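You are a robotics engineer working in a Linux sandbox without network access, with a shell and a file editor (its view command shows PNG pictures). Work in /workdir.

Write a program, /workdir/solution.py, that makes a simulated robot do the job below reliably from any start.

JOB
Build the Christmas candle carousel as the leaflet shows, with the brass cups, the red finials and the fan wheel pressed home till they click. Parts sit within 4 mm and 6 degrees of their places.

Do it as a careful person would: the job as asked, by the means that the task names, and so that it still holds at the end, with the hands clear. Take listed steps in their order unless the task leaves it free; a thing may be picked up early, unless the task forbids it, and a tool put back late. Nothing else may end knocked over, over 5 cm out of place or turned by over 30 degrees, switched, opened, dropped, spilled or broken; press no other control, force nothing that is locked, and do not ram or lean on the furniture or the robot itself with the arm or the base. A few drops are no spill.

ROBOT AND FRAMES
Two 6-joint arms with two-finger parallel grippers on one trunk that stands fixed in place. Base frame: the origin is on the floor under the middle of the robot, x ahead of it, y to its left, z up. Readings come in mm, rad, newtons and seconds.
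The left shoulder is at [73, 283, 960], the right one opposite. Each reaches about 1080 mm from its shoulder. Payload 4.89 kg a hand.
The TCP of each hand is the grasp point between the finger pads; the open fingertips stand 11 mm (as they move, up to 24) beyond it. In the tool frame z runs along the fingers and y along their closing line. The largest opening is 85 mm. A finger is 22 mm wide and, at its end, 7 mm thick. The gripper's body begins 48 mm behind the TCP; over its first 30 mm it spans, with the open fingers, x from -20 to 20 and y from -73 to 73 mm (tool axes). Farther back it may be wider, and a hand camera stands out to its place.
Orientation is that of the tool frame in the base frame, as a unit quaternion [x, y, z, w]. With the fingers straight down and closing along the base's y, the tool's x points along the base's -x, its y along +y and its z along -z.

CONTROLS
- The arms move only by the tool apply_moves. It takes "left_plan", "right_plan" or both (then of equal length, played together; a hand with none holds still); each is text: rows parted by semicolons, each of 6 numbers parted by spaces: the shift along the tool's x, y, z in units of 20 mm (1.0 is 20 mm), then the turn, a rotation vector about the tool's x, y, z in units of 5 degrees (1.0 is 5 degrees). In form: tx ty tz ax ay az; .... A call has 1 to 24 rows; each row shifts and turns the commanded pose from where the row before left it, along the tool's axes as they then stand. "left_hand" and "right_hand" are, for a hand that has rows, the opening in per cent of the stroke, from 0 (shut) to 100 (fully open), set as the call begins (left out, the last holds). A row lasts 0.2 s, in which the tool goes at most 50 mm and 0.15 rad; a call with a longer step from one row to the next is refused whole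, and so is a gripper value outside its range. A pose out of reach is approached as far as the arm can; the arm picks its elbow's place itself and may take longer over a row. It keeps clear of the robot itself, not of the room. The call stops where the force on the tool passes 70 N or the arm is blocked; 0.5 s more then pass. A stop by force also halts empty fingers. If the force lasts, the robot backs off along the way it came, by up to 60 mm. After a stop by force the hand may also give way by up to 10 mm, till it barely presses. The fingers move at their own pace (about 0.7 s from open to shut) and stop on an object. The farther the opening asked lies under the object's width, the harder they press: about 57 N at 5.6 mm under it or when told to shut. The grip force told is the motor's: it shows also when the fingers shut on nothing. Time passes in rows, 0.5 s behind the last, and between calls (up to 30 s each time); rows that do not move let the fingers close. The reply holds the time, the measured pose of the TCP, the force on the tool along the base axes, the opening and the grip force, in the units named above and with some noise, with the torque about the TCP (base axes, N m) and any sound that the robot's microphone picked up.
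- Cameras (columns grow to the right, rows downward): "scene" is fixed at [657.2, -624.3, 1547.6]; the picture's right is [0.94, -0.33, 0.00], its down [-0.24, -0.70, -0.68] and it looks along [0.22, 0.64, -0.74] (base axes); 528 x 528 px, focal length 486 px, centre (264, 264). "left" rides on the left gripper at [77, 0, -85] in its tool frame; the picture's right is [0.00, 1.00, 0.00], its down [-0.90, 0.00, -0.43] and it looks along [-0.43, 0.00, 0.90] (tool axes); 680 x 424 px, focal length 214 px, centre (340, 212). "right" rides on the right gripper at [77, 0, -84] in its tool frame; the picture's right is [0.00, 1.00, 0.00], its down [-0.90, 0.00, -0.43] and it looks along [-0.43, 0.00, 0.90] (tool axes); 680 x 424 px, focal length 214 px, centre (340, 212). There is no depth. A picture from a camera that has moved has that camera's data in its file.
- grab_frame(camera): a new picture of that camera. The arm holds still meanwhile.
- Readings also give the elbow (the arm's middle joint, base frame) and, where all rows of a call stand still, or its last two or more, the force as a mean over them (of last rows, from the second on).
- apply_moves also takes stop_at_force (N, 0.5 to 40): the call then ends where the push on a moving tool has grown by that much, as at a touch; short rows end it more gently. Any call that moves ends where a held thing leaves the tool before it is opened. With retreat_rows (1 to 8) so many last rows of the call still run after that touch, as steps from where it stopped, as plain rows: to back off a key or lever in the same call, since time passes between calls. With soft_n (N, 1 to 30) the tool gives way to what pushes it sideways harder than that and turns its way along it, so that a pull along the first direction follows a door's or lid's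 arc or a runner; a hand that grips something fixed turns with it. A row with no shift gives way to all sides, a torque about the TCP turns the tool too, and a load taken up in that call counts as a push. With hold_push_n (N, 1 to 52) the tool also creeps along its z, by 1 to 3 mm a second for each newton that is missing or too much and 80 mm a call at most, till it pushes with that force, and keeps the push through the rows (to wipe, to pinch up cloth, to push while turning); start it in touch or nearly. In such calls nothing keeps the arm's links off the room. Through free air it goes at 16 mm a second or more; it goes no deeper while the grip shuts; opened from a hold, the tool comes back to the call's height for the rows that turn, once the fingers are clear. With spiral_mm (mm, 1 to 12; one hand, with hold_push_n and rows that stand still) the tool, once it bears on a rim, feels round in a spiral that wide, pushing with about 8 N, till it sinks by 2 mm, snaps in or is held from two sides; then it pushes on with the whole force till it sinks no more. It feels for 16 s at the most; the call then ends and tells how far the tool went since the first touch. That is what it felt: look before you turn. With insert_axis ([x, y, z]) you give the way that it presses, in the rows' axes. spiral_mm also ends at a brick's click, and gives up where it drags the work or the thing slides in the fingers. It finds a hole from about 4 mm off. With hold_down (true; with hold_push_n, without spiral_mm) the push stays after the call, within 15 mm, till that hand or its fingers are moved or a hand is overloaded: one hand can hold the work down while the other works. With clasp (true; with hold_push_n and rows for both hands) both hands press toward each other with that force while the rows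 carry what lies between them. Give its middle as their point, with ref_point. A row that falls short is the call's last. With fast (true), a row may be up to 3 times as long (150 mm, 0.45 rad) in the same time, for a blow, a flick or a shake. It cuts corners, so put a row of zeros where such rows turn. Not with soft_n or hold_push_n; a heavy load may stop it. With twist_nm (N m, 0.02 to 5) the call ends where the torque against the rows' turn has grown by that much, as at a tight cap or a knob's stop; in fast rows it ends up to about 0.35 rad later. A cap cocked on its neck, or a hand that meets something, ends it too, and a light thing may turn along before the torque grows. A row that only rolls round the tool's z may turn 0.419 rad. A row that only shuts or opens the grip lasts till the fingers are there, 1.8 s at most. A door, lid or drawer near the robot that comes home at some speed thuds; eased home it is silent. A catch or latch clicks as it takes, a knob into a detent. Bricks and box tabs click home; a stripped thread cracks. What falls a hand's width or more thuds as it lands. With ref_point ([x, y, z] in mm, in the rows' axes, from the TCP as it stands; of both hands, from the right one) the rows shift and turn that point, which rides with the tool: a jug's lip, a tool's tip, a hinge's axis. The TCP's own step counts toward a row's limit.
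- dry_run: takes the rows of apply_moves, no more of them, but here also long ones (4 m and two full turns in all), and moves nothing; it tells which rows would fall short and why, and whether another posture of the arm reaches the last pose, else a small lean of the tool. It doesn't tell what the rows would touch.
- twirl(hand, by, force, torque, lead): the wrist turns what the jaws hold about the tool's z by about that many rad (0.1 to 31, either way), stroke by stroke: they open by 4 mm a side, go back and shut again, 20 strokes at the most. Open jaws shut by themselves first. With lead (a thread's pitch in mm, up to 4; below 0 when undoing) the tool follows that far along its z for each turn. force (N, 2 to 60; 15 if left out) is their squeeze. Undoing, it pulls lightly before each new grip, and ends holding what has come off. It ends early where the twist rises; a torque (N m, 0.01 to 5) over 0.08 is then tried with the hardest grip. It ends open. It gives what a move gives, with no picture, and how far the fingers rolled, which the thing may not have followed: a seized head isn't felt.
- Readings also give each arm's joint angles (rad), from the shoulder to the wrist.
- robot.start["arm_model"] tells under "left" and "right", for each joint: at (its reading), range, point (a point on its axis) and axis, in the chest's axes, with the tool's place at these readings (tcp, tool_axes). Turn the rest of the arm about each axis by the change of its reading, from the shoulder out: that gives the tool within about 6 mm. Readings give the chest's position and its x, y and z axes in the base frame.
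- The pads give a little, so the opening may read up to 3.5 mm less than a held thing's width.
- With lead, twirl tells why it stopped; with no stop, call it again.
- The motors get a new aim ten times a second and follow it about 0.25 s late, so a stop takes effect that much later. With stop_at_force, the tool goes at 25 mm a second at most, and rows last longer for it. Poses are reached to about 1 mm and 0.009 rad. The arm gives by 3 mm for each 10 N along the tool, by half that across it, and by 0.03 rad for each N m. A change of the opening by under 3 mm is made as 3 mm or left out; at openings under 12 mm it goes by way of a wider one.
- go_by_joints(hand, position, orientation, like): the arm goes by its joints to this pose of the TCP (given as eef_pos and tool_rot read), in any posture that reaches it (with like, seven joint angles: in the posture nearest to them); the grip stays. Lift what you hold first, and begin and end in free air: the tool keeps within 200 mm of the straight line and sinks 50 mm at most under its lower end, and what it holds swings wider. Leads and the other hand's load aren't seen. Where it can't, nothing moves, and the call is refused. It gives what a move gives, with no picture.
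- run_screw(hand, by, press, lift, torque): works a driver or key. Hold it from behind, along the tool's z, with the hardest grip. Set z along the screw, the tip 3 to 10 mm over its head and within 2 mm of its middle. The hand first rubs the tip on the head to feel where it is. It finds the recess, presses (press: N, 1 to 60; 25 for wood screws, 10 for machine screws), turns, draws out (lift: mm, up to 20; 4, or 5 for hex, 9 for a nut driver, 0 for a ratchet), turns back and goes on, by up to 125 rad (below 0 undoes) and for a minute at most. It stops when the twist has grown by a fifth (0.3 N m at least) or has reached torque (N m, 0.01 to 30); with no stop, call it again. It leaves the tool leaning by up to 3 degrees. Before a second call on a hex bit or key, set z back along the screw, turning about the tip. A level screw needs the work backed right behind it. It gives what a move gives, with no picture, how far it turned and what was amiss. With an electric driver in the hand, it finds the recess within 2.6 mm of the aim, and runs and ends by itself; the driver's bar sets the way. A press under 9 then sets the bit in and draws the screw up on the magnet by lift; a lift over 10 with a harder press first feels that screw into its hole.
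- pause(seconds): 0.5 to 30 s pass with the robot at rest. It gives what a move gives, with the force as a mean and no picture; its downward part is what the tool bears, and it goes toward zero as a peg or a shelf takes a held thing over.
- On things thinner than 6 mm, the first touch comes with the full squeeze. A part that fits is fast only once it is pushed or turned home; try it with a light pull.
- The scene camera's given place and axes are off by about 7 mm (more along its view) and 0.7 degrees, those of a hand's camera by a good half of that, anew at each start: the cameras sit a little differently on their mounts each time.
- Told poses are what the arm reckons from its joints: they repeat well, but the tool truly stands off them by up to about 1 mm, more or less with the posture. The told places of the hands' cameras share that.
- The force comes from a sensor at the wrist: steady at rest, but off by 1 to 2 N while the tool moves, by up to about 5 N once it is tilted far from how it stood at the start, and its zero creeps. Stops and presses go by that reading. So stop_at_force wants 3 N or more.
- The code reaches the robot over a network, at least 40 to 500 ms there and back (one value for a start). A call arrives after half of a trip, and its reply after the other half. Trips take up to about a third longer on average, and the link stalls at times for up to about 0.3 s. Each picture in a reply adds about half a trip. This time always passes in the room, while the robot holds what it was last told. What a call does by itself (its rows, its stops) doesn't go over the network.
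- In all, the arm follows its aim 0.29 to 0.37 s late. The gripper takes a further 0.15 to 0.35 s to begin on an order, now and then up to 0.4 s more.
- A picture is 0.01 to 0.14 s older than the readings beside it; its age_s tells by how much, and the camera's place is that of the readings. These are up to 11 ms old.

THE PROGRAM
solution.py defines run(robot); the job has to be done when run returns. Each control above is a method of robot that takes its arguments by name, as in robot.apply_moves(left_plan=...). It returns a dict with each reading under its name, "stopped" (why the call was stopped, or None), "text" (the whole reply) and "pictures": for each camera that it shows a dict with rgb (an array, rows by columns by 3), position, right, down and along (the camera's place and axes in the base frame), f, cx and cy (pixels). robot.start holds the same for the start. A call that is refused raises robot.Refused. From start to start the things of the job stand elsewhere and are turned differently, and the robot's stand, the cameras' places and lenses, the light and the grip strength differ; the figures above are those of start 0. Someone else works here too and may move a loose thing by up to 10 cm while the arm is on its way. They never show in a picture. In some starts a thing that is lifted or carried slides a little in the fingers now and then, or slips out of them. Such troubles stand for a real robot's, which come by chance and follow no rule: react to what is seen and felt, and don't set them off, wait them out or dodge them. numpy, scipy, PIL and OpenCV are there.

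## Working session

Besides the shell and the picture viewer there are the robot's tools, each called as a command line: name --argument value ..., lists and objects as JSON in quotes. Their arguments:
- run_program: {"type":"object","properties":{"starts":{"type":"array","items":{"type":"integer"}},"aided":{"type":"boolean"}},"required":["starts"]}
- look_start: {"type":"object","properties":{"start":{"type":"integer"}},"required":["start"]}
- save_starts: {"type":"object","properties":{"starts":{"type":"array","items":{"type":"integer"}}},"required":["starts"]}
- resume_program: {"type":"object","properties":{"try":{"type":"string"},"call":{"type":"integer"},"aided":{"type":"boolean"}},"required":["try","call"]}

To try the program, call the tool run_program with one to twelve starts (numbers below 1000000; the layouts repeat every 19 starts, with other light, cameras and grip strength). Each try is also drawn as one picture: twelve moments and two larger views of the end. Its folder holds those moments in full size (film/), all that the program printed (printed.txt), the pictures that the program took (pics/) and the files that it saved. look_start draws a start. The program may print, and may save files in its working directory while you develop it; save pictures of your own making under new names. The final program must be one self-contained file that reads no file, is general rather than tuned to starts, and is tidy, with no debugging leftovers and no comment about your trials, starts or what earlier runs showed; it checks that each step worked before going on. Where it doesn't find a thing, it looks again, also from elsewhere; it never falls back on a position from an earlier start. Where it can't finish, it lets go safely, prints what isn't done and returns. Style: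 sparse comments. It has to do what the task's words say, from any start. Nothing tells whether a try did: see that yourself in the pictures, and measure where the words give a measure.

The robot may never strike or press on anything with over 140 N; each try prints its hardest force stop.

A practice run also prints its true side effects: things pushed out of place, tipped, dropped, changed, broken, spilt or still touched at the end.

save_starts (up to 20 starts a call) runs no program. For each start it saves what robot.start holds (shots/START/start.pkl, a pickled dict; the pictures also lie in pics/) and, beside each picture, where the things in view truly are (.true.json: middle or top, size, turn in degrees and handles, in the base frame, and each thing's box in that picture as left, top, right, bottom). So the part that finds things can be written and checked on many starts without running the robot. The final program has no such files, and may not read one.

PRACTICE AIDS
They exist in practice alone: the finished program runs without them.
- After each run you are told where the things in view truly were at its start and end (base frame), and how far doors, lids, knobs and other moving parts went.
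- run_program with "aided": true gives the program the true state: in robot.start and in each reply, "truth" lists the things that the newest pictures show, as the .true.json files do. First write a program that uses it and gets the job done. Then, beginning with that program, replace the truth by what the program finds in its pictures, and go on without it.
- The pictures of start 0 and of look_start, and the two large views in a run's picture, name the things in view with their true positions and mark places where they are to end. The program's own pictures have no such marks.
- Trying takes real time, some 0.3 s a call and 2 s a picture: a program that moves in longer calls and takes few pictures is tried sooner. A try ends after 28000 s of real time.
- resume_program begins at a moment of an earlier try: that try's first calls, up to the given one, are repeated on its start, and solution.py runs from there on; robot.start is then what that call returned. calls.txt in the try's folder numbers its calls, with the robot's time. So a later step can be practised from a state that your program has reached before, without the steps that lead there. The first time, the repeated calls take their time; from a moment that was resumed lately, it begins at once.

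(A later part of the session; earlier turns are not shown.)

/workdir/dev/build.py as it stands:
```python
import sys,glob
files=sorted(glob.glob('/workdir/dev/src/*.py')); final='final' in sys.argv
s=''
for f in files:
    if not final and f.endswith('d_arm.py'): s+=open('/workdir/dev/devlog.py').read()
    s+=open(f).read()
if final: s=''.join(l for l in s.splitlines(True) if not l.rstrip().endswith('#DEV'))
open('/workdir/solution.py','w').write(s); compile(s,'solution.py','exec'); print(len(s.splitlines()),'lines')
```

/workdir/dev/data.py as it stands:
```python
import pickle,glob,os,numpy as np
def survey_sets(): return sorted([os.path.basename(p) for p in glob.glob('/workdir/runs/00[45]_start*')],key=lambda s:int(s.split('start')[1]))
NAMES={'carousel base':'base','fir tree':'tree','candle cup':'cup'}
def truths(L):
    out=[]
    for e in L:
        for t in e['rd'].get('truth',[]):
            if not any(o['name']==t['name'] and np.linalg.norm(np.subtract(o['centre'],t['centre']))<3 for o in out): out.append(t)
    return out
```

```bash
cd /workdir/dev; cat src/g_job.py
```

```text
# ---------------------------------------------------------------- the job

# x, y, heading and tilt of the left hand as it looks over the table; the right hand mirrors them.
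LOOKOUTS = [(620, 480, 0, 0), (790, 480, 0, -20), (860, 450, 0, 12), (850, 200, -12, 12), (740, 170, -20, -20),
            (620, 180, -15, 5), (680, 300, -25, 35)]
SEARCH = [(0, 0), (0, 0), (2.2, 0), (-2.2, 0), (0, 2), (0, -2), (4.2, 0), (-4.2, 0), (2.2, 2), (-2.2, -2), (2.2, -2), (-2.2, 2)]
STIFFNESS = np.array([5.0, 5.0, 2.2])
PRESS_LEAN = 21 * DEG


class Job:
    def __init__(self, robot):
        self.arms, self.world = [Arm(robot, hand) for hand in HANDS], World()
        self.random, self.rounds, self.base_ready = np.random.default_rng(0), 0, False
        self.keep_out = np.zeros((0, 3))

    # ------------------------------------------------------------ moving

    def move(self, arm, poses, **options):
        why = arm.play(poses, **options)
        self.check_hold(arm)
        if why:
            raise Trouble(why)

    def check_hold(self, arm):
        if arm.part and arm.width < arm.grasp.width - 4.5:
            part, arm.part = arm.part, None
            self.world.forget(part)
            raise Trouble("the %s slipped out" % part.kind.name)

    def travel(self, arm, goal, opening=None, lowest=TABLE):
        """Up, across at the least height that is clear, and down to the goal."""
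        ground = self.world.ground(arm.part)
        points = hand_points(85) + hand_points(0)[:1] + ([arm.held.out(arm.part.kind.sparse)] if arm.part else [])
        points, height = np.float32(np.vstack(points)), max(arm.pose.p[2], goal.p[2])
        for _ in range(5):
            path = arm.sweep(arm.pose, goal, height)
            p, R = np.array([pose.p for pose in path]), np.array([pose.R for pose in path])
            swept = spread(p, R, points)
            gap = min(ground.gaps(swept, 3)[0].min(), swept[..., 2].min() - lowest,
                      ground.gaps(Posture(arm, p, R).joints, 4)[0].min() - 55)
            if gap > 17:
                break
            height += 19 - gap
        if height > arm.pose.p[2] + 2:
            self.move(arm, arm.column(arm.pose, arm.pose.p[2], height))
        down = arm.column(goal, height, goal.p[2])
        self.move(arm, path[1:] + path[-1:] * bool(down) + down, still=2, opening=opening)

    def make_way(self, arm, lowest=TABLE):
        """Parks the other arm beside the table."""
        for other in self.arms:
            park = Pose([470, 560 * other.side, 1060], aimed(0, 0))
            if other is not arm and norm(other.pose.p - park.p) > 30:
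                self.travel(other, park, lowest=lowest)

    def settle(self, arm, goal):
        for _ in range(3):
            self.move(arm, [goal], step=6, still=1)
            if apart(arm.pose.p, goal.p) < 0.55:
                break

    def touch_down(self, arm, goal, force):
        arm.play([goal], step=2.5, stop_at_force=force)
        self.check_hold(arm)

    def relax(self, arm, zero):
        """Takes the push off the tool."""
        for _ in range(4):
            force = arm.force - zero
            if norm(force) < 3:
                break
            arm.play([arm.aim.moved(force / STIFFNESS)], step=5, pushing=True)

    def look(self, arm):
        rgb, tool, opening = arm.picture()
        view = View(rgb, arm.camera, tool, opening)
        view.mind(self.world.racks)
        if arm.part:
            self.watch_hold(arm, view)
            hulls = [corners for _, corners in placed(arm.part.kind.pieces, tool * arm.held)]
            view.blind |= cv2.dilate(view.shadow(hulls), disc(2))
        self.world.watch(view, arm.part)
        return view

    def look_round(self):
        """Both hands look over the table, each round from somewhat other places."""
        ground, views = self.world.ground(), []
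        for arm in self.arms:
            self.make_way(arm, lowest=930)
            pictures = []
            for x, y, heading, tilt in LOOKOUTS:
                shift = self.random.uniform(-1, 1, 3) * [25, 50, 0] * (self.rounds > 0)
                pose = Pose(shift + [x, y * arm.side, 1000], aimed(heading * arm.side * DEG, tilt * DEG))
                gap = ground.gaps(arm.in_reach(pose).out(np.vstack(hand_points(85))), 4)[0]
                self.travel(arm, arm.in_reach(pose.moved(max(30 - gap, 0) * UP)), STROKE, lowest=930)
                pictures.append(arm.picture())
            if not self.rounds:
                arm.camera.calibrate([rgb for rgb, _, _ in pictures])
            views += [View(rgb, arm.camera, tool, opening) for rgb, tool, opening in pictures]
        self.rounds += 1
        self.world.take_stock(views)

    # ------------------------------------------------------------ taking and leaving

    def pick(self, arm, part, grasp, tool, opening):
        """Looks closely, then grips the part. Gives False if the look calls for a new plan."""
        planned, grip = part.pose, part.pose.inv() * tool
        over = part.top - tool.out(hand_points(opening)[0])[:, 2].min()
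        self.make_way(arm)
        self.travel(arm, arm.in_reach(tool.moved((over + 25) * UP)), opening)
        views = []
        for height in (min(over + 5, 28), 0):
            views.insert(0, self.look(arm))
            if part.seat:
                self.world.locate_carousel(views)
            else:
                self.world.refit(part, views)
            changed = norm(part.middle - planned.out(part.kind.middle)) > 4 or between(part.pose.axis, planned.axis) > 5 * DEG
            if changed or self.world.stale:
                return False
            tool = part.pose * grip
            if height:
                self.move(arm, arm.column(tool, arm.pose.p[2] + 22, tool.p[2] + height), step=15, still=1)
        if arm.play([tool.moved((arm.pose.p[2] - tool.p[2] - 4) * UP), tool], step=5, stop_at_force=6):
            raise Trouble("the fingers met something at the " + part.kind.name)
        self.move(arm, [], still=2, opening=0)
        if not -3.5 < arm.width - grasp.width < 2:
            self.move(arm, [], still=2, opening=opening)
            raise Trouble("no good grip on the " + part.kind.name)
        held = arm.pose.inv() * part.pose
        centre = grip.out((fingertip(grasp.width) - 8) * UP)
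        error = (held.out(centre) - grip.inv().out(centre)) * [1, 0, 1]
        arm.part, arm.grasp, arm.held = part, grasp, grip.inv().moved(error)
        LOG.say("picked", part.kind.name, arm.hand, "lean", round(grasp.lean / DEG), "w", arm.width, "err", error)  #DEV
        self.look(arm)  #DEV
        return True

    def watch_hold(self, arm, view):
        """Corrects where the held part sits between the fingers."""
        kind, tool = arm.part.kind, view.tool
        views = [view.with_blind(0 * view.blind)]
        views[0].racks = 0 * view.racks if kind is FAN else view.racks
        pads = arm.held.into((fingertip(arm.grasp.width) - 8) * UP)
        firm, score = fit(kind.pieces, tool * arm.held, views, (0.4, 0.1, 0.4, 0.1, 0.4, 0.1), (3, 2), tool.R, pads)
        slid, better = fit(kind.pieces, tool * arm.held, views, (3, 0.3, 6, 0.3, 8, 0.3), (10, 6, 3, 2, 2), tool.R, pads)
        LOG.held(arm, tool, pads, (firm, score), (slid, better))  #DEV
        arm.held = tool.inv() * (slid if better > score + 0.12 else firm)

    def let_go(self, arm, opening):
        """Opens, rises clear of the part and looks back at it."""
        part, arm.part = arm.part, None
        arm.play([], still=2, opening=opening)
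        over = part.top - arm.pose.out(hand_points(opening)[0])[:, 2].min()
        top = arm.pose.p[2] + max(over, 0) + 20
        for _ in range(2):
            if not arm.play(arm.column(arm.pose, arm.pose.p[2], top), step=14, still=1):
                break
        return self.look(arm)

    def set_down(self, arm, tool, opening):
        part = arm.part
        place = tool * arm.held
        place = Pose(place.p, self.upright(place.R))
        self.travel(arm, arm.in_reach(tool.moved(25 * UP)))
        view = self.look(arm)
        if view.share("table", place.out(part.kind.sparse) * [1, 1, 0] + TABLE * UP) < 0.3:
            self.world.stale = True
        tool = place * arm.held.inv()
        self.move(arm, [tool.moved(7 * UP)], step=10, still=1)
        zero = arm.force
        self.touch_down(arm, tool.moved(-6 * UP), 4)
        self.relax(arm, zero)
        pose = arm.pose * arm.held
        part.pose, part.views = pose.moved((TABLE - pose.out(part.kind.corners)[:, 2].min()) * UP), []
        part.seen_close = False
        LOG.say("down", part.kind.name, pose.p - part.pose.p)  #DEV
        view = self.let_go(arm, opening)
        self.world.refit(part, [view])
        part.views = [view]

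    @staticmethod
    def upright(R):
        return swing(R[:, 2], UP) @ R if between(R[:, 2], UP) < 10 * DEG else R

    def insert(self, arm, seat, tool, opening):
        world, part = self.world, arm.part
        twist = (world.place_of(seat).inv() * tool * arm.held).yaw
        if seat.symmetry:
            twist -= wrap(twist + seat.local.yaw, seat.symmetry)
        place = world.place_of(seat)

        def over(height, offset=(0, 0)):
            sideways = np.cross(UP, tool.R[:, 1]) * offset[0] + tool.R[:, 1] * offset[1]
            return Pose(place.p + height * UP + sideways, place.R @ spin(twist)) * arm.held.inv()

        self.travel(arm, arm.in_reach(over(seat.depth + 26)))
        views = [self.look(arm)]
        place, blocked = world.locate_seat(seat, views), seat.depth
        for offset in SEARCH:
            if blocked > seat.depth - 6:
                self.move(arm, [over(seat.depth + 10)], step=8, still=1)
                views = views[-1:] + [self.look(arm)]
                place = world.locate_seat(seat, views)
            if not np.isfinite(Posture(arm, over(0).p, over(0).R).strain()) and Posture(arm, over(0).p, over(0).R).span > 808:
                break
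            self.settle(arm, over(blocked + 3.5, offset))
            zero, arm.heard = arm.force, ""
            LOG.say("aim", offset, (arm.pose * arm.held).p - place.p)  #DEV
            self.touch_down(arm, over(-5, offset), 8)
            blocked = (arm.pose * arm.held).p[2] - place.p[2]
            LOG.say("touch", part.kind.name, (arm.pose * arm.held).p - place.p, "F", arm.force - zero)  #DEV
            if blocked < min(seat.depth / 2, 12):
                break
            self.relax(arm, zero)
            self.move(arm, [arm.pose.moved(5 * UP)], step=5)
        if blocked >= min(seat.depth / 2, 12):
            raise Trouble("the %s does not go in" % part.kind.name)
        part.pose = arm.pose * arm.held
        world.fill(seat, part)
        if seat.clicks and arm.grasp.lean < PRESS_LEAN:
            self.press(arm, seat, zero)
        self.relax(arm, zero)
        if not world.sits(seat, [self.let_go(arm, opening)]):
            raise Trouble("the %s may not be seated" % part.kind.name)

    def press(self, arm, seat, zero):
        """Pushes straight down, easing off sideways, till the part clicks."""
        for _ in range(12):
            force, clicked = arm.force - zero, "snap" in arm.heard or "click" in arm.heard
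            if force[2] > 56:
                break
            sink = 2 if clicked else np.clip((60 - force[2]) / STIFFNESS[2], 2, 7)
            if arm.play([arm.aim.moved(force * [1, 1, 0] / STIFFNESS - sink * UP)], step=3.5, still=1, pushing=True) or clicked:
                break
        high = (arm.pose * arm.held).p[2] - self.world.place_of(seat).p[2]
        LOG.say("pressed", seat.kind.name, repr(arm.heard), "F", arm.force - zero, "high", round(high, 1))  #DEV
        seat.pressed = "snap" in arm.heard or "click" in arm.heard or (high < 1.2 and (arm.force - zero)[2] > 50)

    def press_again(self, seat):
        """Grips a part that sits loosely in its place from above and presses it home."""
        part = seat.part
        holds = [grasp for grasp in grasps(part.kind) if grasp.lean < 31 * DEG]
        stop = Stop(part.kind, part.pose, self.arms, holds, 0)
        stop.check(self.world.ground(part))
        costs = stop.cost + np.array([[grasp.cost + 4 * grasp.lean] for grasp in holds]) + self.doubt(stop.cost.shape)
        if costs.min() == np.inf:
            raise Trouble("the %s can't be reached to press it" % part.kind.name)
        a, g, k = np.unravel_index(costs.argmin(), costs.shape)
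        arm, opening = self.arms[a], int(stop.opening[g, k])
        if self.pick(arm, part, holds[g], Pose(stop.p[g, k], stop.R[g, k]), opening):
            zero, arm.heard = arm.force, ""
            self.press(arm, seat, zero)
            self.relax(arm, zero)
            if not (self.world.sits(seat, [self.let_go(arm, opening)]) and seat.pressed):
                raise Trouble("the %s did not click" % part.kind.name)

    # ------------------------------------------------------------ choosing moves

    def doubt(self, shape):
        """Random costs that make for other grasps after a mishap."""
        return self.random.uniform(0, min(0.5 * (self.mishaps - 1), 2), shape) if self.mishaps > 1 else 0

    def seat_stops(self, seat):
        kind, holds, stops = seat.kind, grasps(seat.kind), []
        added = np.array([[0.5 * grasp.cost + 6 * (seat.clicks and grasp.lean > PRESS_LEAN)] for grasp in holds])
        for twist in (0, 60 * DEG) if kind is TURNTABLE else [0]:
            pose = self.world.base.pose * Pose(self.world.in_base(seat).p, spin(twist))
            # A tree right behind the shaft is the hardest to put in.
            extra = 5 * max(pose.R[0] @ unit(hole) - 0.5 for hole in TREE_HOLES) if kind is TURNTABLE else 0
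            stops.append(Stop(kind, pose, self.arms, holds, kind.period, extra, seat.depth - 10, seat, added))
        return stops

    def relay_stops(self, part, holds, shunned=()):
        """Places on the table where the part may wait: standing, or lying any way round."""
        kind, stops = part.kind, []
        ways = [(0, heading * DEG, kind.shaky) for heading in (range(0, 180, 30) if kind.flat else [0])]
        if part.pose.tilt > 30 * DEG:
            side = min(kind.rests, key=lambda tilt: abs(tilt - 95))
            ways += [(side, heading * DEG, 0.5) for heading in range(0, 360, 45)]
        radius = max(kind.radius, kind.height / 2 * (len(ways) > 6))
        for spot, cost in self.world.free_spots(part, radius, np.vstack([self.keep_out, *shunned])):
            for tilt, heading, extra in ways:
                pose = kind.resting(spot, tilt, heading, TABLE + 3 * (kind is FINIAL and not tilt))
                stops.append(Stop(kind, pose, self.arms, holds, kind.period * kind.flat, cost + extra))
        return stops

    def start_stop(self, part):
        kind, holds = part.kind, grasps(part.kind)
        return Stop(kind, part.pose, self.arms, holds, kind.period, rise=kind.peg * part.racked,
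                    added=self.doubt((2, len(holds), 24)))

    def carry(self, part, move):
        arm, grasp, take, stop, leave = move
        LOG.plan(part, move)  #DEV
        if self.pick(arm, part, grasp, *take):
            self.move(arm, arm.column(arm.pose, arm.pose.p[2], arm.pose.p[2] + 25), step=9)
            if stop.seat:
                self.insert(arm, stop.seat, *leave)
            else:
                self.set_down(arm, *leave)

    def advance(self, kind):
        """One move toward seating a part of this kind."""
        seats = [seat for seat in self.world.seats if seat.kind is kind and not seat.part]
        parts = self.world.loose(kind)
        if not parts:
            raise Trouble("no %s is found" % kind.name)
        goals, ways = [self.seat_stops(seat) for seat in seats], []
        for part in parts:
            start, ground, relays = self.start_stop(part), self.world.ground(part), None
            ways.append([first_move(start, [], stops, ground) for stops in goals])
            for k, stops in enumerate(goals):
                if ways[-1][k][0] > 8:
                    relays = relays or self.relay_stops(part, grasps(kind))
                    ways[-1][k] = first_move(start, relays, stops, ground)
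        costs = np.minimum([[cost for cost, _ in row] for row in ways], 99)
        i, j = min(zip(*linear_sum_assignment(costs)), key=lambda pair: costs[pair])
        if costs[i, j] == 99:
            i, j = np.unravel_index(costs.argmin(), costs.shape)
        LOG.say("cost", kind.name, costs.tolist() and np.round(costs).astype(int).tolist())  #DEV
        if ways[i][j][1]:
            self.carry(parts[i], ways[i][j][1])
        elif not self.free(parts):
            raise Trouble("the %s can't be reached" % kind.name)

    def put_aside(self, parts, shunned=()):
        """Moves the tallest of the parts that can be moved to a free spot. Gives False if there is none."""
        for part in sorted(parts, key=lambda part: -part.top):
            stops = self.relay_stops(part, grasps(part.kind), shunned)
            move = stops and first_move(self.start_stop(part), [], stops, self.world.ground(part))[1]
            if move:
                self.carry(part, move)
                return True
        return False

    def free(self, parts):
        """Moves a thing away that crowds one of the parts."""
        outline = np.vstack([part.pose.out(part.kind.sparse) for part in parts])
        near = cKDTree(outline[:, :2])
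        crowd = [other for other in self.world.loose() if other not in parts and not other.racked
                 and near.query(other.pose.out(other.kind.sparse)[:, :2])[0].min() < 45]
        return self.put_aside(crowd, [outline + 40 * level(a) for a in range(6)])

    # ------------------------------------------------------------ the base

    def in_the_way(self, target):
        start = self.world.base.pose.p
        track = np.linspace(start, target, 12)[:, :2]
        parts = []
        for part in self.world.loose():
            gaps = np.linalg.norm(part.pose.out(part.kind.sparse)[:, None, :2] - track, axis=2).min(0) - BASE.radius
            if not part.racked and (gaps.min() < min(14, gaps[0] - 1) or gaps[-1] < min(26, gaps[0] - 1)):
                parts.append(part)
        return parts

    def building_spot(self):
        """Where both arms reach all of the base, with little to clear away."""
        world, survey = self.world, self.world.survey
        free = survey.table.copy()
        edge = cv2.distanceTransform(free, cv2.DIST_L2, 5) * survey.CELL - BASE.radius
        free[:] = 1
        free[survey.cells(world.fixed)] = 0
        gaps = cv2.distanceTransform(free, cv2.DIST_L2, 5) * survey.CELL - BASE.radius
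        start, left, right = world.base.pose.p, self.arms[0].root, self.arms[1].root

        def cost(target):
            track = gaps[survey.cells(np.linspace(start, target, 12))]
            if edge[survey.cells([target])][0] < 8 or track.min() < min(10, track[0] - 2):
                return np.inf
            far = np.maximum([apart(target + [69, 48, 0], right) - 890, apart(target, left) - 800, 1.5 * (45 - track[-1])], 0)
            return ((far / 35) ** 2).sum() + sum(0.6 + 0.4 * part.kind.shaky for part in self.in_the_way(target))

        return min([start] + [np.array([x, y, TABLE]) for x in range(720, 900, 12) for y in range(-120, 200, 12)], key=cost)

    def bring_base(self):
        """One move toward having the base at its building spot."""
        world = self.world
        if self.target is None:
            self.target = self.building_spot()
            LOG.say("target", self.target, world.base.pose.p, [part.kind.name for part in self.in_the_way(self.target)])  #DEV
        track = np.linspace(world.base.pose.p, self.target, 12)
        self.keep_out = np.vstack([slab(circle(r, 400), 0) + p for p in track for r in (40, 80, 120)])
        parts = self.in_the_way(self.target)
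        if apart(world.base.pose.p, self.target) < 12:
            self.base_ready = True
        elif not parts:
            self.drag_base()
        elif not (self.put_aside(parts) or self.free(parts)):
            raise Trouble("the way for the base can't be cleared")

    def drag_base(self):
        """Presses two fingertips on the base and draws it over the table."""
        world, ground = self.world, self.world.ground(self.world.base)
        shift = self.target - world.base.pose.p
        contact, ways = world.base.pose.p + 25 * unit(shift) + (RACK - TABLE) * UP, []
        for arm, tilt, flip in itertools.product(self.arms, range(-35, 36, 5), (0, math.pi)):
            R = aimed(bearing(shift), tilt * DEG) @ spin(flip)
            p = contact - fingertip(56) * R[:, 2] + 11 * abs(R[2, 0]) * UP + np.outer(np.linspace(0, 1, 8), shift)
            Rs = np.array([R] * len(p))
            cost = (hand_cost(ground, p - 3 * UP, Rs, 56) + arm_cost(ground, Posture(arm, p, Rs))).max()
            ways.append((cost + Posture(arm, p[0] + 50 * UP, R).strain(), arm, Pose(p[0], R)))
        cost, arm, tool = min(ways, key=lambda way: way[0])
        LOG.say("drag", arm.hand, round(cost, 1), shift, round(between(tool.axis, -UP) / DEG))  #DEV
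        if cost == np.inf:
            raise Trouble("the base can't be reached")
        self.make_way(arm)
        self.travel(arm, tool.moved(45 * UP), 56)
        planned = world.base.pose.p
        world.locate_carousel([self.look(arm)])
        if world.stale or apart(planned, world.base.pose.p) > 6:
            return
        self.move(arm, [tool.moved(8 * UP)], step=10, still=1)
        zero = arm.force
        self.touch_down(arm, tool.moved(-8 * UP), 5)
        pushed = arm.aim.moved(-(13 - (arm.force - zero)[2]) / STIFFNESS[2] * UP)
        arm.play([pushed, pushed, pushed.moved(shift + 3 * unit(shift))], step=6, still=1, pushing=True)
        world.set_base(world.base.pose.moved(shift))
        for _ in range(2):
            arm.play(arm.column(arm.pose, arm.pose.p[2], tool.p[2] + 70), step=15, still=1)
        world.locate_carousel([self.look(arm)])

    # ------------------------------------------------------------ the whole

    def free_hands(self):
        """Puts down whatever is still held and lifts both hands clear."""
        for arm in self.arms:
            part = arm.part
            if part and not part.seat:
                try:
                    self.move(arm, arm.column(arm.pose, arm.pose.p[2], arm.pose.p[2] + 30), step=10)
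                    hold = Grasp(arm.held.inv(), arm.grasp.width, 0)
                    ground, stops = self.world.ground(part), self.relay_stops(part, [hold])
                    for stop in stops:
                        stop.check(ground)
                    index = self.arms.index(arm)
                    stop = min(stops, key=lambda stop: stop.best[index].min(), default=None)
                    if stop and stop.cost[index].min() < np.inf:
                        self.set_down(arm, *stop.hand(index, 0, stop.cost[index, 0].argmin()))
                except Trouble:
                    pass
            if arm.part:
                arm.part.pose = arm.pose * arm.held
                self.let_go(arm, arm.grasp.width + 9)

    def step(self):
        world = self.world
        if world.stale:
            self.look_round()
            self.target = None
        elif not self.base_ready:
            self.bring_base()
        else:
            self.keep_out = np.vstack([slab(circle(r, 400), 0) + world.base.pose.p for r in (110, 125)])
            seat = next(seat for seat in world.seats if not seat.done)
            loose = [other for other in world.seats if other.kind is seat.kind and other.part and not other.done]
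            if loose:
                self.press_again(loose[0])
            else:
                self.advance(seat.kind)

    def run(self):
        world, most = self.world, 0
        self.mishaps, self.target, idle, checked = 0, None, 0, False
        while idle < 30 and self.mishaps < 7:
            done = sum(seat.done for seat in world.seats)
            if done > most:
                most, self.mishaps, idle = done, 0, 0
            idle += 1
            try:
                if done == len(world.seats) and not world.stale:
                    if checked:
                        break
                    world.stale = True
                checked = world.stale
                self.step()
            except Trouble as trouble:
                LOG.say("TROUBLE", trouble)  #DEV
                self.mishaps += 1
                self.free_hands()
                world.stale = True
        for arm in self.arms:
            self.make_way(arm, lowest=930)
        missing = [seat.kind.name for seat in world.seats if not seat.done]
        print("Not done: " + ", ".join(missing) if missing else "The carousel is built.")


def run(robot):
    robot = LOG.open(robot)  #DEV
    job = Job(robot)
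    LOG.job = job  #DEV
    job.run()
```

View /workdir/start0/pics/000_scene.png

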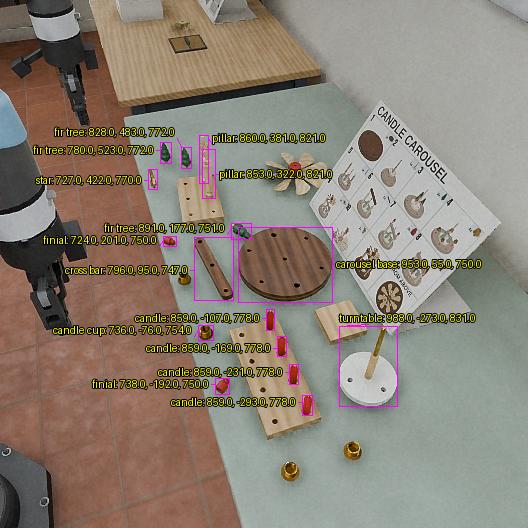

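```bash
cd /workdir/dev && python3 build.py
```

```text
1719 lines
```

run_program --starts '[2,3,4]' --aided true

```text
start 2: the program ran to its end; ended at 2163 s after 1256 calls; force stops 0; side effects: none; picture: runs/010_start2/film.png
truly, at the start (base frame, mm): carousel base middle [854.0, 15.0, 750.0], turned -104.0 degrees; turntable middle [961.0, -209.0, 837.0], turned -106.0 degrees; fir tree middle [699.0, 435.0, 772.0], turned -175.0 degrees; fir tree middle [615.0, 165.0, 772.0], turned -92.0 degrees; fir tree middle [614.0, 405.0, 772.0], turned -154.0 degrees; pillar middle [743.0, 375.0, 821.0], turned -90.0 degrees; pillar middle [743.0, 315.0, 821.0], turned -90.0 degrees; cross bar middle [692.0, 48.0, 747.0], turned -94.0 degrees; candle middle [759.0, -157.0, 778.0], turned -90.0 degrees; candle middle [759.0, -219.0, 778.0], turned -90.0 degrees; candle middle [759.0, -281.0, 778.0], turned -90.0 degrees; candle middle [759.0, -343.0, 778.0], turned -90.0 degrees; star middle [622.0, 338.0, 770.0], turned -162.0 degrees; finial middle [639.0, -49.0, 750.0], turned 172.0 degrees; finial middle [690.0, 189.0, 750.0], turned -44.0 degrees; candle cup middle [640.0, -202.0, 754.0], turned 45.0 degrees
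truly, at the end (base frame, mm): carousel base middle [716.0, 13.0, 750.0], turned -103.0 degrees; turntable middle [716.0, 13.0, 839.0], turned -107.0 degrees; fir tree middle [682.0, 23.0, 801.0], turned -145.0 degrees; fir tree middle [724.0, -21.0, 800.0], turned -25.0 degrees; fir tree middle [741.0, 37.0, 800.0], turned 92.0 degrees; pillar middle [734.0, 91.0, 822.0], turned -126.0 degrees; pillar middle [698.0, -65.0, 822.0], turned -179.0 degrees; cross bar middle [801.0, 554.0, 747.0], turned 30.0 degrees; candle middle [759.0, -157.0, 778.0], turned -90.0 degrees; candle middle [759.0, -219.0, 778.0], turned -90.0 degrees; candle middle [759.0, -281.0, 778.0], turned -90.0 degrees; candle middle [759.0, -343.0, 778.0], turned -90.0 degrees; star middle [622.0, 338.0, 770.0], turned -162.0 degrees; finial middle [796.0, 189.0, 750.0], turned 90.0 degrees; finial middle [690.0, 189.0, 750.0], turned -44.0 degrees; candle cup middle [660.0, 75.0, 765.0], turned 45.0 degrees
117 TROUBLE the tree does not go in
175 TROUBLE the tree does not go in
367 TROUBLE the cup does not go in
574 TROUBLE no good grip on the cup
683 TROUBLE the cup does not go in
733 TROUBLE no good grip on the cup
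769 TROUBLE the cup is not where it was
860 TROUBLE no good grip on the cup
922 TROUBLE the cup may not be seated
976 TROUBLE the pillar may not be seated
1031 TROUBLE the pillar may not be seated
1062 TROUBLE no cup is found
1094 TROUBLE no cup is found
1126 TROUBLE no cup is found
1158 TROUBLE no cup is found
1190 TROUBLE no cup is found
1222 TROUBLE no cup is found
1254 TROUBLE no cup is found
Not done: cup, cross bar, finial, finial, candle, candle, candle, candle, fan wheel, star

start 3: the program ran to its end; ended at 933 s after 451 calls; force stops 0; side effects: none; picture: runs/010_start3/film.png
truly, at the start (base frame, mm): carousel base middle [892.0, 62.0, 750.0], turned -80.0 degrees; turntable middle [984.0, -200.0, 837.0], turned -66.0 degrees; fir tree middle [693.0, 21.0, 772.0], turned -49.0 degrees; fir tree middle [728.0, 438.0, 772.0], turned 10.0 degrees; fir tree middle [685.0, 434.0, 772.0], turned 5.0 degrees; pillar middle [798.0, 364.0, 821.0], turned -88.0 degrees; pillar middle [800.0, 304.0, 821.0], turned -88.0 degrees; cross bar middle [719.0, 10.0, 747.0], turned -86.0 degrees; candle middle [808.0, -182.0, 778.0], turned -87.0 degrees; candle middle [811.0, -244.0, 778.0], turned -87.0 degrees; candle middle [814.0, -306.0, 778.0], turned -87.0 degrees; candle middle [818.0, -368.0, 778.0], turned -87.0 degrees; star middle [803.0, 451.0, 770.0], turned 117.0 degrees; finial middle [978.0, 215.0, 750.0], turned -48.0 degrees; finial middle [678.0, 193.0, 750.0], turned 153.0 degrees; candle cup middle [736.0, -460.0, 754.0], turned 140.0 degrees
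truly, at the end (base frame, mm): carousel base middle [771.0, 2.0, 750.0], turned -77.0 degrees; turntable middle [771.0, 2.0, 839.0], turned -76.0 degrees; fir tree middle [795.0, -23.0, 800.0], turned 72.0 degrees; fir tree middle [780.0, 36.0, 800.0], turned -88.0 degrees; fir tree middle [737.0, -6.0, 801.0], turned 31.0 degrees; pillar middle [798.0, 364.0, 821.0], turned -88.0 degrees; pillar middle [800.0, 304.0, 821.0], turned -88.0 degrees; cross bar middle [788.0, 607.0, 747.0], turned 30.0 degrees; candle middle [808.0, -182.0, 778.0], turned -87.0 degrees; candle middle [811.0, -244.0, 778.0], turned -87.0 degrees; candle middle [814.0, -306.0, 778.0], turned -87.0 degrees; candle middle [818.0, -368.0, 778.0], turned -87.0 degrees; star middle [803.0, 451.0, 770.0], turned 117.0 degrees; finial middle [978.0, 215.0, 750.0], turned -48.0 degrees; finial middle [678.0, 193.0, 750.0], turned 153.0 degrees; candle cup middle [707.0, -64.0, 774.0], turned -163.0 degrees
206 TROUBLE no good grip on the cup
246 TROUBLE no good grip on the cup
286 TROUBLE no good grip on the cup
326 TROUBLE no good grip on the cup
369 TROUBLE no good grip on the cup
408 TROUBLE no good grip on the cup
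448 TROUBLE no good grip on the cup
Not done: cup, cup, cup, cup, pillar, pillar, cross bar, finial, finial, candle, candle, candle, candle, fan wheel, star

start 4: the program ran to its end; ended at 1015 s after 486 calls; force stops 0; side effects: none; picture: runs/010_start4/film.png
truly, at the start (base frame, mm): carousel base middle [828.0, 85.0, 750.0], turned -88.0 degrees; turntable middle [923.0, -324.0, 831.0], turned 111.0 degrees; fir tree middle [601.0, 367.0, 772.0], turned 67.0 degrees; fir tree middle [770.0, 464.0, 772.0], turned 129.0 degrees; fir tree middle [666.0, 70.0, 772.0], turned -63.0 degrees; pillar middle [699.0, 388.0, 821.0], turned -86.0 degrees; pillar middle [703.0, 328.0, 821.0], turned -86.0 degrees; cross bar middle [690.0, 50.0, 747.0], turned -90.0 degrees; candle middle [759.0, -157.0, 778.0], turned -90.0 degrees; candle middle [759.0, -219.0, 778.0], turned -90.0 degrees; candle middle [759.0, -281.0, 778.0], turned -90.0 degrees; candle middle [759.0, -343.0, 778.0], turned -90.0 degrees; star middle [640.0, -5.0, 770.0], turned 54.0 degrees; finial middle [688.0, 505.0, 750.0], turned 105.0 degrees; finial middle [641.0, -192.0, 750.0], turned -112.0 degrees; candle cup middle [629.0, -338.0, 754.0], turned 12.0 degrees
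truly, at the end (base frame, mm): carousel base middle [776.0, 58.0, 750.0], turned -87.0 degrees; turntable middle [776.0, 58.0, 839.0], turned 153.0 degrees; fir tree middle [793.0, 89.0, 801.0], turned -35.0 degrees; fir tree middle [741.0, 56.0, 800.0], turned 94.0 degrees; fir tree middle [795.0, 28.0, 800.0], turned 21.0 degrees; pillar middle [699.0, 388.0, 821.0], turned -86.0 degrees; pillar middle [703.0, 328.0, 821.0], turned -86.0 degrees; cross bar middle [800.0, 609.0, 747.0], turned 30.0 degrees; candle middle [759.0, -157.0, 778.0], turned -90.0 degrees; candle middle [759.0, -219.0, 778.0], turned -90.0 degrees; candle middle [759.0, -281.0, 778.0], turned -90.0 degrees; candle middle [759.0, -343.0, 778.0], turned -90.0 degrees; star middle [640.0, -5.0, 770.0], turned 54.0 degrees; finial middle [688.0, 505.0, 750.0], turned 105.0 degrees; finial middle [641.0, -192.0, 750.0], turned -112.0 degrees; candle cup middle [629.0, -338.0, 754.0], turned 12.0 degrees
238 TROUBLE no good grip on the cup
279 TROUBLE no good grip on the cup
320 TROUBLE no good grip on the cup
361 TROUBLE no good grip on the cup
402 TROUBLE no good grip on the cup
443 TROUBLE no good grip on the cup
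484 TROUBLE no good grip on the cup
Not done: cup, cup, cup, pillar, pillar, cross bar, finial, finial, candle, candle, candle, candle, fan wheel, star
```

```bash
cd /workdir/runs; head -150 010_start3/log.txt | cut -c1-190
```

```text
32 54 carousel 0.75 [891.6  63.3 738.7] 99.6 | true [892.  62. 750.] y-80 t0
32 54 found cross bar 0.87 [719.2  10.8 745.7] 0 | true [719.  10. 747.] y-86 t0
32 54 found turntable 0.86 [ 984.8 -199.8  834.8] 0 | true [ 984. -200.  837.] y-66 t0
32 54 found tree 0.83 [693.5  21.9 771.8] 0 | true [693.  21. 772.] y-49 t0
32 54 found tree 0.83 [685.  434.6 772.2] 0 | true [685. 434. 772.] y5 t0
32 54 found tree 0.82 [727.8 438.7 772.1] 0 | true [728. 438. 772.] y10 t0
32 54 found fan wheel 0.81 [942.1 373.3 756.5] 0 
32 54 found pillar 0.81 [800.  305.  820.2] 0 | true [800. 304. 821.] y-88 t0
32 54 found pillar 0.8 [797.8 364.9 820.4] 0 | true [798. 364. 821.] y-88 t0
32 54 found finial 0.76 [678.1 193.2 749.2] 89 | true [678. 193. 750.] y153 t90
32 54 found candle 0.75 [ 808.4 -181.7  776.7] 0 | true [ 808. -182.  778.] y-87 t0
32 54 found candle 0.74 [ 811.6 -243.8  776.4] 0 | true [ 811. -244.  778.] y-87 t0
32 54 found finial 0.73 [978.1 216.  749.1] 90 | true [978. 215. 750.] y-48 t90
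32 54 found candle 0.71 [ 817.6 -367.6  775.6] 0 | true [ 818. -368.  778.] y-87 t0
32 54 found cup 0.7 [ 735.6 -460.1  753.6] 0 | true [ 736. -460.  754.] y140 t0
32 54 found candle 0.69 [ 814.6 -305.6  774.9] 0 | true [ 814. -306.  778.] y-87 t0
32 54 found star 0.69 [802.6 452.  769.1] 0 | true [803. 451. 770.] y117 t0
32 54 found cup 0.68 [ 692.  -273.7  754.3] 0 
32 54 found cup 0.67 [ 880.1 -190.3  753.5] 0 
32 54 found cup 0.63 [ 940.1 -361.1  754. ] 0 
32 54 target [768.   0. 740.] [891.6  63.3 740. ] ['cross bar', 'tree']
32 54 PLAN tree t0 right lean 10 c1.3 [693.  22. 780.] t10 r13 s624 45 -> spot t0 [737. 172. 780.] t10 r3 s750 45
34 77 other 0.85 [693.6  21.6 739.3] 0
34 77 refit tree 0.8 0.78 [693.6  21.6 771.8] 0 moved [ 0.1 -0.4  0. ] | true [693.  21. 772.] y-49 t0
36 80 refit tree 0.79 0.87 [693.6  21.2 771.9] 0 moved [ 0.  -0.4  0.1] | true [693.  21. 772.] y-49 t0
38 85 picked tree right lean 10 w 26.8 err [-0.2  0.   0.4]
39 85 held tree 0.37 [-0.2  0.1  0.5] -0.2 0.50 [-8.5 -0.6 15.8] -3.5 at [693.6  21.1 771.9] 0 | true [693.  21. 773.] y-49 t0
43 90 held tree 0.40 [-0.2 -0.1 -0.6] 0.0 0.72 [  5.1   0.2 -14.9] 7.9 at [746.2 177.1 783.7] 4 | true [736. 172. 799.] y-25 t0
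46 95 down tree [ 0.   0.  -2.4]
49 100 other 0.9 [747.6 178.7 738.9] 0
49 100 refit tree 0.86 0.87 [747.3 178.5 772. ] 0 moved [-1.4 -0.3 -0.5] | true [747. 178. 773.] y-25 t0
49 100 PLAN cross bar t0 left lean 0 c1.1 [719.  12. 766.] t0 r64 s666 44 -> spot t0 [787. 606. 768.] t0 r-5 s641 44
55 122 refit cross bar 0.84 0.89 [718.9  10.7 745.6] 0 moved [-0.3 -0.2 -0.1] | true [719.  10. 747.] y-86 t0
57 125 refit cross bar 0.85 0.9 [718.9  10.7 745.6] 0 moved [-0. -0.  0.] | true [719.  10. 747.] y-86 t0
59 128 picked cross bar left lean 0 w 26.0 err [-0.1 -0.  -0.1]
60 128 held cross bar 0.86 [ 0.1 -0.   0.1] 0.1 0.86 [ 0.  -0.1  0.2] 0.1 at [719.   10.7 745.9] 1 | true [719.  10. 747.] y-86 t0
65 139 held cross bar 0.78 [ 0.6  0.  -0.3] -0.0 0.79 [ 0.7  0.  -0.4] -0.1 at [788.  607.6 774.6] 0 | true [788. 607. 776.] y30 t1
67 143 down cross bar [ 0.   0.  -0.9]
70 147 refit cross bar 0.9 0.91 [787.9 607.4 746.1] 0 moved [ 0.6  0.4 -0.9] | true [788. 607. 747.] y30 t0
70 147 drag right 0.4 [-123.6  -63.3    0. ] 15
75 164 carousel 0.76 [892.3  62.5 739.1] 99.4 | true [892.  62. 750.] y-80 t0
82 179 carousel 0.74 [771.6   2.9 739.3] 103.3 | true [771.   3. 750.] y-77 t0
82 179 cost turntable [[4]]
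82 179 PLAN turntable t0 right lean 20 c0.6 [ 982. -200.  874.] t20 r-4 s768 26 -> SEAT [768.   3. 878.] t20 r24 s660 26
85 187 refit turntable 0.88 0.92 [ 984.7 -199.6  834.8] 0 moved [-0.   0.1  0. ] | true [ 984. -200.  837.] y-66 t0
87 190 refit turntable 0.89 0.91 [ 984.7 -199.7  834.9] 0 moved [-0.1 -0.1  0.1] | true [ 984. -200.  837.] y-66 t0
89 194 picked turntable right lean 20 w 7.6 err [ 0.3 -0.   0.4]
90 194 held turntable 0.71 [0.  0.  0.2] 0.4 0.72 [-1.3 -0.   0.7] 1.3 at [ 984.7 -199.2  834.9] 0 | true [ 984. -199.  837.] y-66 t0
94 200 held turntable 0.70 [-0. -0.  0.] 0.1 0.70 [-1.5 -0.1  0.1] 1.1 at [771.9   3.7 876.9] 0 | true [771.   4. 879.] y-77 t0
94 200 carousel 0.87 [771.3   2.6 739.4] 103.5 | true [771.   3. 750.] y-77 t0
96 202 held turntable 0.70 [-0.1 -0.  -0. ] 0.0 0.70 [-0.9 -0.1 -0.1] 0.6 at [771.8   2.6 861.1] 0 | true [771.   3. 863.] y-77 t0
96 202 carousel 0.89 [771.3   2.5 739. ] 103.5 | true [771.   3. 750.] y-77 t0
99 207 aim (0, 0) [-1.1 -0.3 15.7]
100 209 touch turntable [ 0.8  0.  -2.2] F [-0.5 -0.1  6.4]
104 215 sits turntable 0.88 [ 0.2  0.4 -2. ] 0.0 | true [771.   3. 839.] y-76 t0
104 215 cost tree [[4, 4, 4], [4, 6, 4], [4, 6, 5]]
104 215 PLAN tree t0 left lean 20 c1.1 [682. 434. 778.] t20 r7 s429 45 -> SEAT [781.  39. 808.] t20 r78 s675 45
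109 230 other 0.83 [684.7 434.6 740. ] 0
109 230 refit tree 0.78 0.75 [684.8 434.5 772.4] 0 moved [-0.2 -0.1  0.3] | true [685. 434. 772.] y5 t0
111 233 refit tree 0.78 0.64 [684.7 434.5 772.6] 0 moved [-0.1 -0.1  0.2] | true [685. 434. 772.] y5 t0
113 238 picked tree left lean 20 w 26.8 err [0.  0.  0.7]
114 238 held tree 0.36 [ 0.2  0.  -0.3] -0.1 0.49 [  5.5   0.2 -10. ] -2.7 at [684.6 434.5 772.4] 0 | true [685. 434. 773.] y5 t0
118 247 held tree 0.37 [-0.5  0.2  1.1] -0.3 0.78 [-5.1 -0.4  9.6] 0.6 at [779.9  35.7 836.5] 0 | true [779.  26. 828.] y-90 t3
118 247 carousel 0.73 [771.    2.7 739.4] 103.8 | true [771.   3. 750.] y-77 t0
120 252 held tree 0.77 [-0.1  0.1  0.2] -0.1 0.77 [-0.4  0.1  0.6] 0.3 at [736.4  -4.  818.5] 0 | true [737.  -4. 818.] y30 t2
120 252 carousel 0.72 [771.1   2.9 739.2] 103.6 | true [771.   2. 750.] y-77 t0
122 255 aim (0, 0) [ 0.1 -0.1 11.7]
123 257 touch tree [ 0.3 -0.5 -2.2] F [-2.6  0.5  7.1]
127 262 sits tree 0.88 [-0.   0.5 -2.3] 0.1 | true [737.  -6. 801.] y31 t0
127 262 cost tree [[4, 4], [6, 4]]
127 262 PLAN tree t0 left lean 20 c1.1 [725. 438. 778.] t20 r6 s473 45 -> SEAT [780.  40. 808.] t20 r78 s674 45
130 269 other 0.89 [727.5 438.6 740.6] 0
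130 269 refit tree 0.83 0.89 [727.5 438.5 772.7] 0 moved [-0.3 -0.2  0.6] | true [728. 438. 772.] y10 t0
132 272 refit tree 0.85 0.88 [727.5 438.5 772.7] 0 moved [0.1 0.  0. ] | true [728. 438. 772.] y10 t0
134 276 picked tree left lean 20 w 26.8 err [-0.4 -0.  -0.1]
135 276 held tree 0.41 [ 0.2 -0.1  0.3] -0.2 0.35 [-10.5   0.3  20. ] -2.3 at [727.6 438.4 772.5] 0 | true [728. 438. 773.] y11 t0
139 286 held tree 0.74 [-0.1 -0.   0. ] -0.1 0.75 [-0.3 -0.1  0. ] -1.2 at [781.3  36.4 836.5] 0 | true [781.  35. 837.] y-86 t0
139 286 carousel 0.66 [770.8   2.4 739.6] 103.6 | true [771.   2. 750.] y-77 t0
141 288 held tree 0.72 [-0.2 -0.   0.1] -0.1 0.71 [-0.6  0.   0.5] -1.0 at [781.2  36.2 820.7] 0 | true [781.  35. 821.] y-89 t0
141 288 carousel 0.68 [770.7   2.3 739.3] 103.7 | true [771.   2. 750.] y-77 t0
142 290 aim (0, 0) [ 0.4  0.  11.8]
143 292 touch tree [ 0.1  0.8 -2.5] F [-1.   0.7  7.1]
147 298 sits tree 0.87 [-0.9  0.2 -2.7] 0.5 | true [780.  36. 801.] y-88 t0
147 298 cost tree [[4]]
147 298 PLAN tree t0 right lean 20 c1.1 [745. 177. 778.] t20 r5 s723 45 -> SEAT [796. -26. 808.] t20 r-106 s735 45
153 319 refit tree 0.85 0.84 [747.6 178.6 771.6] 0 moved [ 0.3  0.1 -0.4] | true [747. 178. 773.] y-25 t0
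155 321 refit tree 0.85 0.85 [747.5 178.4 771.9] 0 moved [-0.  -0.1  0.2] | true [747. 178. 773.] y-25 t0
157 326 picked tree right lean 20 w 26.4 err [0.2 0.  0.1]
158 326 held tree 0.40 [0.2 0.1 0.2] -0.1 0.46 [-11.5  -0.4  20.8] -0.2 at [747.7 178.3 771.9] 0 | true [747. 178. 773.] y-25 t0
163 338 held tree 0.57 [ 0.  -0.   0.1] -0.1 0.59 [-0.1 -0.1 -0.1] -1.4 at [794.5 -23.3 836.8] 0 | true [795. -24. 837.] y70 t1
163 338 carousel 0.68 [770.4   2.9 739.5] 103.4 | true [771.   2. 750.] y-77 t0
165 340 held tree 0.58 [-0.  -0.  -0.1] -0.0 0.63 [-0.1 -0.1 -0.3] -1.1 at [794.8 -22.7 821.2] 0 | true [795. -23. 822.] y72 t0
165 340 carousel 0.69 [770.4   2.9 739.2] 103.3 | true [771.   2. 750.] y-77 t0
166 342 aim (0, 0) [-0.2  0.1 11.6]
167 344 touch tree [ 0.3 -0.3 -3.2] F [ 1.9 -1.   3.7]
171 349 sits tree 0.87 [-0.2 -0.1 -3.6] 0.3 | true [795. -23. 801.] y72 t0
171 349 cost cup [[3, 3, 3, 3], [3, 3, 3, 3], [3, 3, 3, 3], [3, 3, 3, 3]]
171 349 PLAN cup t0 right lean 0 c0.9 [ 735. -460.  779.] t0 r1 s565 39 -> SEAT [714. -60. 790.] t0 r-25 s639 39
175 359 other 0.74 [ 735.9 -460.3  739.2] 0
175 359 refit cup 0.69 0.75 [ 735.9 -460.3  753.4] 1 moved [ 0.3 -0.2 -0.1] | true [ 736. -460.  754.] y140 t0
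177 362 refit cup 0.68 0.69 [ 736.2 -460.3  753.6] 1 moved [ 0.4 -0.1  0.2] | true [ 736. -460.  754.] y140 t0
179 366 picked cup right lean 0 w 20.8 err [-0.2  0.  -0.1]
180 366 held cup 0.54 [-0.7  0.1  0.1] -0.2 0.71 [-4.6 -0.3  4.3] -4.6 at [ 736.2 -460.3  753.3] 1 | true [ 736. -460.  755.] y140 t0
184 373 held cup 0.55 [0.1 0.  0.5] 0.0 0.54 [-2.1  0.   3.1] 2.1 at [714.  -60.  800.7] 0 | true [710. -63. 807.] y-162 t5
184 373 carousel 0.6 [771.7   2.5 739.6] 102.9 | true [771.   2. 750.] y-77 t0
186 374 held cup 0.53 [-0.3  0.   0.2] -0.1 0.56 [-2.6  0.   2.9] 0.9 at [715.5 -60.1 784.3] 0 | true [711. -63. 791.] y-163 t5
186 374 carousel 0.6 [771.9   2.7 739.3] 102.9 | true [771.   2. 750.] y-77 t0
187 376 aim (0, 0) [-0.1 -0.3 13.3]
188 379 touch cup [-0.   0.5  3.6] F [ 0.5 -0.1  1.2]
193 387 pressed cup '' F [-3.1 -1.3 59.3] high 2.6
198 393 sits cup 0.61 [-1.9 -1.  -1.1] 4.4 | true [708. -64. 774.] y-165 t0
201 396 carousel 0.54 [771.3   2.2 739.7] 102.6 | true [771.   2. 750.] y-77 t0
203 398 carousel 0.56 [771.2   1.9 739.3] 102.2 | true [771.   2. 750.] y-77 t0
206 404 TROUBLE no good grip on the cup
239 463 carousel 0.71 [771.4   2.7 739. ] 103.5 | true [771.   2. 750.] y-77 t0
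239 463 sits turntable 0.84 [ 0.1  0.1 -1.5] 0.3 | true [771.   2. 839.] y-76 t0
239 463 sits tree 0.66 [-1.8 -2.  -3.3] 2.5 | true [796. -23. 800.] y72 t0
239 463 sits tree 0.74 [ 2.7 -0.5 -3.2] 1.5 | true [780.  36. 800.] y-88 t0
239 463 sits tree 0.72 [-1.2  3.3 -3.1] 1.1 | true [737.  -6. 801.] y31 t0
239 463 sits cup 0.3 [-1.6 -0.7 -2.4] 4.4 | true [708. -65. 774.] y-165 t0
239 463 found cross bar 0.92 [787.5 607.2 746.8] 0 | true [788. 607. 747.] y30 t0
239 463 found pillar 0.85 [798.  364.8 820.3] 0 | true [798. 364. 821.] y-88 t0
239 463 found fan wheel 0.82 [942.2 373.3 756.4] 0 
239 463 found pillar 0.79 [800.  304.5 820.2] 0 | true [800. 304. 821.] y-88 t0
239 463 found star 0.77 [802.5 451.8 769.5] 0 | true [803. 451. 770.] y117 t0
239 463 found finial 0.76 [678.6 193.  749.4] 90 | true [678. 193. 750.] y153 t90
239 463 found candle 0.74 [ 808.5 -181.8  776.2] 0 | true [ 808. -182.  778.] y-87 t0
239 463 found candle 0.72 [ 817.5 -367.6  775.9] 0 | true [ 818. -368.  778.] y-87 t0
239 463 found finial 0.71 [977.9 215.9 749.3] 91 | true [978. 215. 750.] y-48 t90
239 463 found candle 0.7 [ 814.5 -305.7  775.4] 0 | true [ 814. -306.  778.] y-87 t0
239 463 found candle 0.69 [ 811.4 -243.9  775.7] 0 | true [ 811. -244.  778.] y-87 t0
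239 463 found cup 0.69 [ 692.1 -273.6  753.8] 0 
239 463 found cup 0.65 [ 879.9 -190.6  754.2] 0 
239 463 found cup 0.63 [ 939.8 -361.3  754.2] 0 
241 480 carousel 0.47 [771.    1.6 739.8] 101.5 | true [771.   2. 750.] y-77 t0
243 483 carousel 0.56 [770.9   1.7 739.3] 101.6 | true [771.   2. 750.] y-77 t0
246 488 TROUBLE no good grip on the cup
279 547 carousel 0.69 [771.5   2.7 739.1] 103.3 | true [771.   2. 750.] y-77 t0
279 547 sits turntable 0.82 [-0.3  0.5 -1.2] 0.6 | true [771.   2. 839.] y-76 t0
279 547 sits tree 0.77 [-1.6 -1.8 -3. ] 2.1 | true [796. -23. 800.] y72 t0
279 547 sits tree 0.72 [ 2.1 -0.4 -3. ] 1.2 | true [780.  36. 800.] y-88 t0
279 547 sits tree 0.69 [-1.3  2.9 -2.8] 1.6 | true [737.  -6. 801.] y31 t0
279 547 sits cup 0.24 [-2.1 -0.4 -2.1] 5.2 | true [708. -65. 774.] y-164 t0
279 547 found cross bar 0.92 [787.7 607.5 746.4] 0 | true [788. 607. 747.] y30 t0
279 547 found fan wheel 0.82 [942.5 373.3 756. ] 0 
279 547 found pillar 0.78 [798.3 364.7 820.6] 0 | true [798. 364. 821.] y-88 t0
279 547 found finial 0.76 [678.2 193.  749.3] 91 | true [678. 193. 750.] y153 t90
279 547 found candle 0.74 [ 808.4 -181.9  776.6] 0 | true [ 808. -182.  778.] y-87 t0
279 547 found star 0.74 [802.6 451.9 769.1] 0 | true [803. 451. 770.] y117 t0
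279 547 found candle 0.72 [ 811.6 -243.8  776.3] 0 | true [ 811. -244.  778.] y-87 t0
```

```bash
cd /workdir/dev; cat dv.py view.py; cat t9.py
```

```text
import time,sys,pickle,os,glob
for f in sorted(glob.glob('/workdir/dev/src/*.py'))+['/workdir/dev/devlog.py']: exec(compile(open(f).read(),f,'exec'))
from data import *; from view import *
np.set_printoptions(precision=1,suppress=True,linewidth=170)
KINDS={k.name:k for k in STOCK}
def told(p):
    u,_,vt=np.linalg.svd(np.c_[p['right'],p['down'],p['along']]); return Pose(p['position'],u@vt)
def views_of(L,sel=lambda e:True):
    V=[]
    for h in HANDS:
        E=[e for e in L if e['cam']==h]
        cam=Camera(E[0]['pic']); cam.calibrate([e['pic']['rgb'] for e in E if e['last'][h+'_width']>84])
        off=np.median([(told(e['pic'])*MOUNT.inv()).p-e['last'][h+'_eef_pos'] for e in E],0)
        for e in E:
            if sel(e): v=View(e['pic']['rgb'],cam,(told(e['pic'])*MOUNT.inv()).moved(-off),e['last'][h+'_width']); v.e=e; V.append(v)
    return V
def draw(view,things,z=1,col=(255,0,255)):
    im=cv2.resize(np.uint8(view.rgb),None,fx=z,fy=z,interpolation=cv2.INTER_CUBIC)
    for pieces,pose in things:
        for tone,P,n in view.outlines(pieces,pose):
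            for u in view.project(P): cv2.circle(im,tuple(np.int32(np.round((u+.5)*z-.5))),0 if z<3 else 1,col,-1)
    return im
import pickle,sys,numpy as np,cv2
def load(run): return pickle.load(open(f'/workdir/runs/{run}/log.pkl','rb'))
def sheet(ims,cols,out):
    h=max(i.shape[0] for i in ims); w=max(i.shape[1] for i in ims)
    rows=(len(ims)+cols-1)//cols
    W=np.zeros((rows*h,cols*w,3),np.uint8)
    for k,i in enumerate(ims): W[k//cols*h:k//cols*h+i.shape[0],k%cols*w:k%cols*w+i.shape[1]]=i
    cv2.imwrite('/workdir/pics/'+out,W[...,::-1])
def crop(im,c,w,h,z):
    M=np.array([[z,0,(w/2-c[0])*z],[0,z,(h/2-c[1])*z]],float)
    return cv2.warpAffine(im,M,(int(w*z),int(h*z)),flags=cv2.INTER_CUBIC)
def lab(im,t):
    im=np.ascontiguousarray(im).copy(); cv2.putText(im,str(t),(4,16),0,0.55,(0,0,0),3); cv2.putText(im,str(t),(4,16),0,0.55,(255,255,0),1); return im
from dv import *
W={**pickle.load(open('worlds0.pkl','rb')),**pickle.load(open('worlds1.pkl','rb'))}
ims=[]
for run,name,c,w,z in (('004_start21','pillar',(749,315,820),110,2),('004_start26','pillar',(754,394,820),110,2),('004_start25','cup',(715,-132,754),44,5),('005_start33','cup',(691,-404,754),44,5)):
    L=load(run); V=views_of(L,lambda e:e['tag'] in('v0','v1','v2','v3','v6','v8')); k=KINDS[name]
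    p=min([Pose(p,R) for n,p,R in W[run]['parts'] if n==name],key=lambda p:apart(p.out(k.middle),c))
    B=best_views(V,np.array(c,float),7)
    for v in B+[B[-1]]*(7-len(B)):
        u=v.project(np.array([c],float))[0]; im=crop(np.uint8(v.rgb),u,w,w,z)
        for tone,P,n in v.outlines(k.pieces,p):
            for q in v.project(P): cv2.circle(im,tuple(np.int32((q-u+w/2)*z)),0,(255,0,255),-1)
        ims.append(lab(im,v.e['cam'][0]+v.e['tag']))
sheet(ims,7,'a.png')
```

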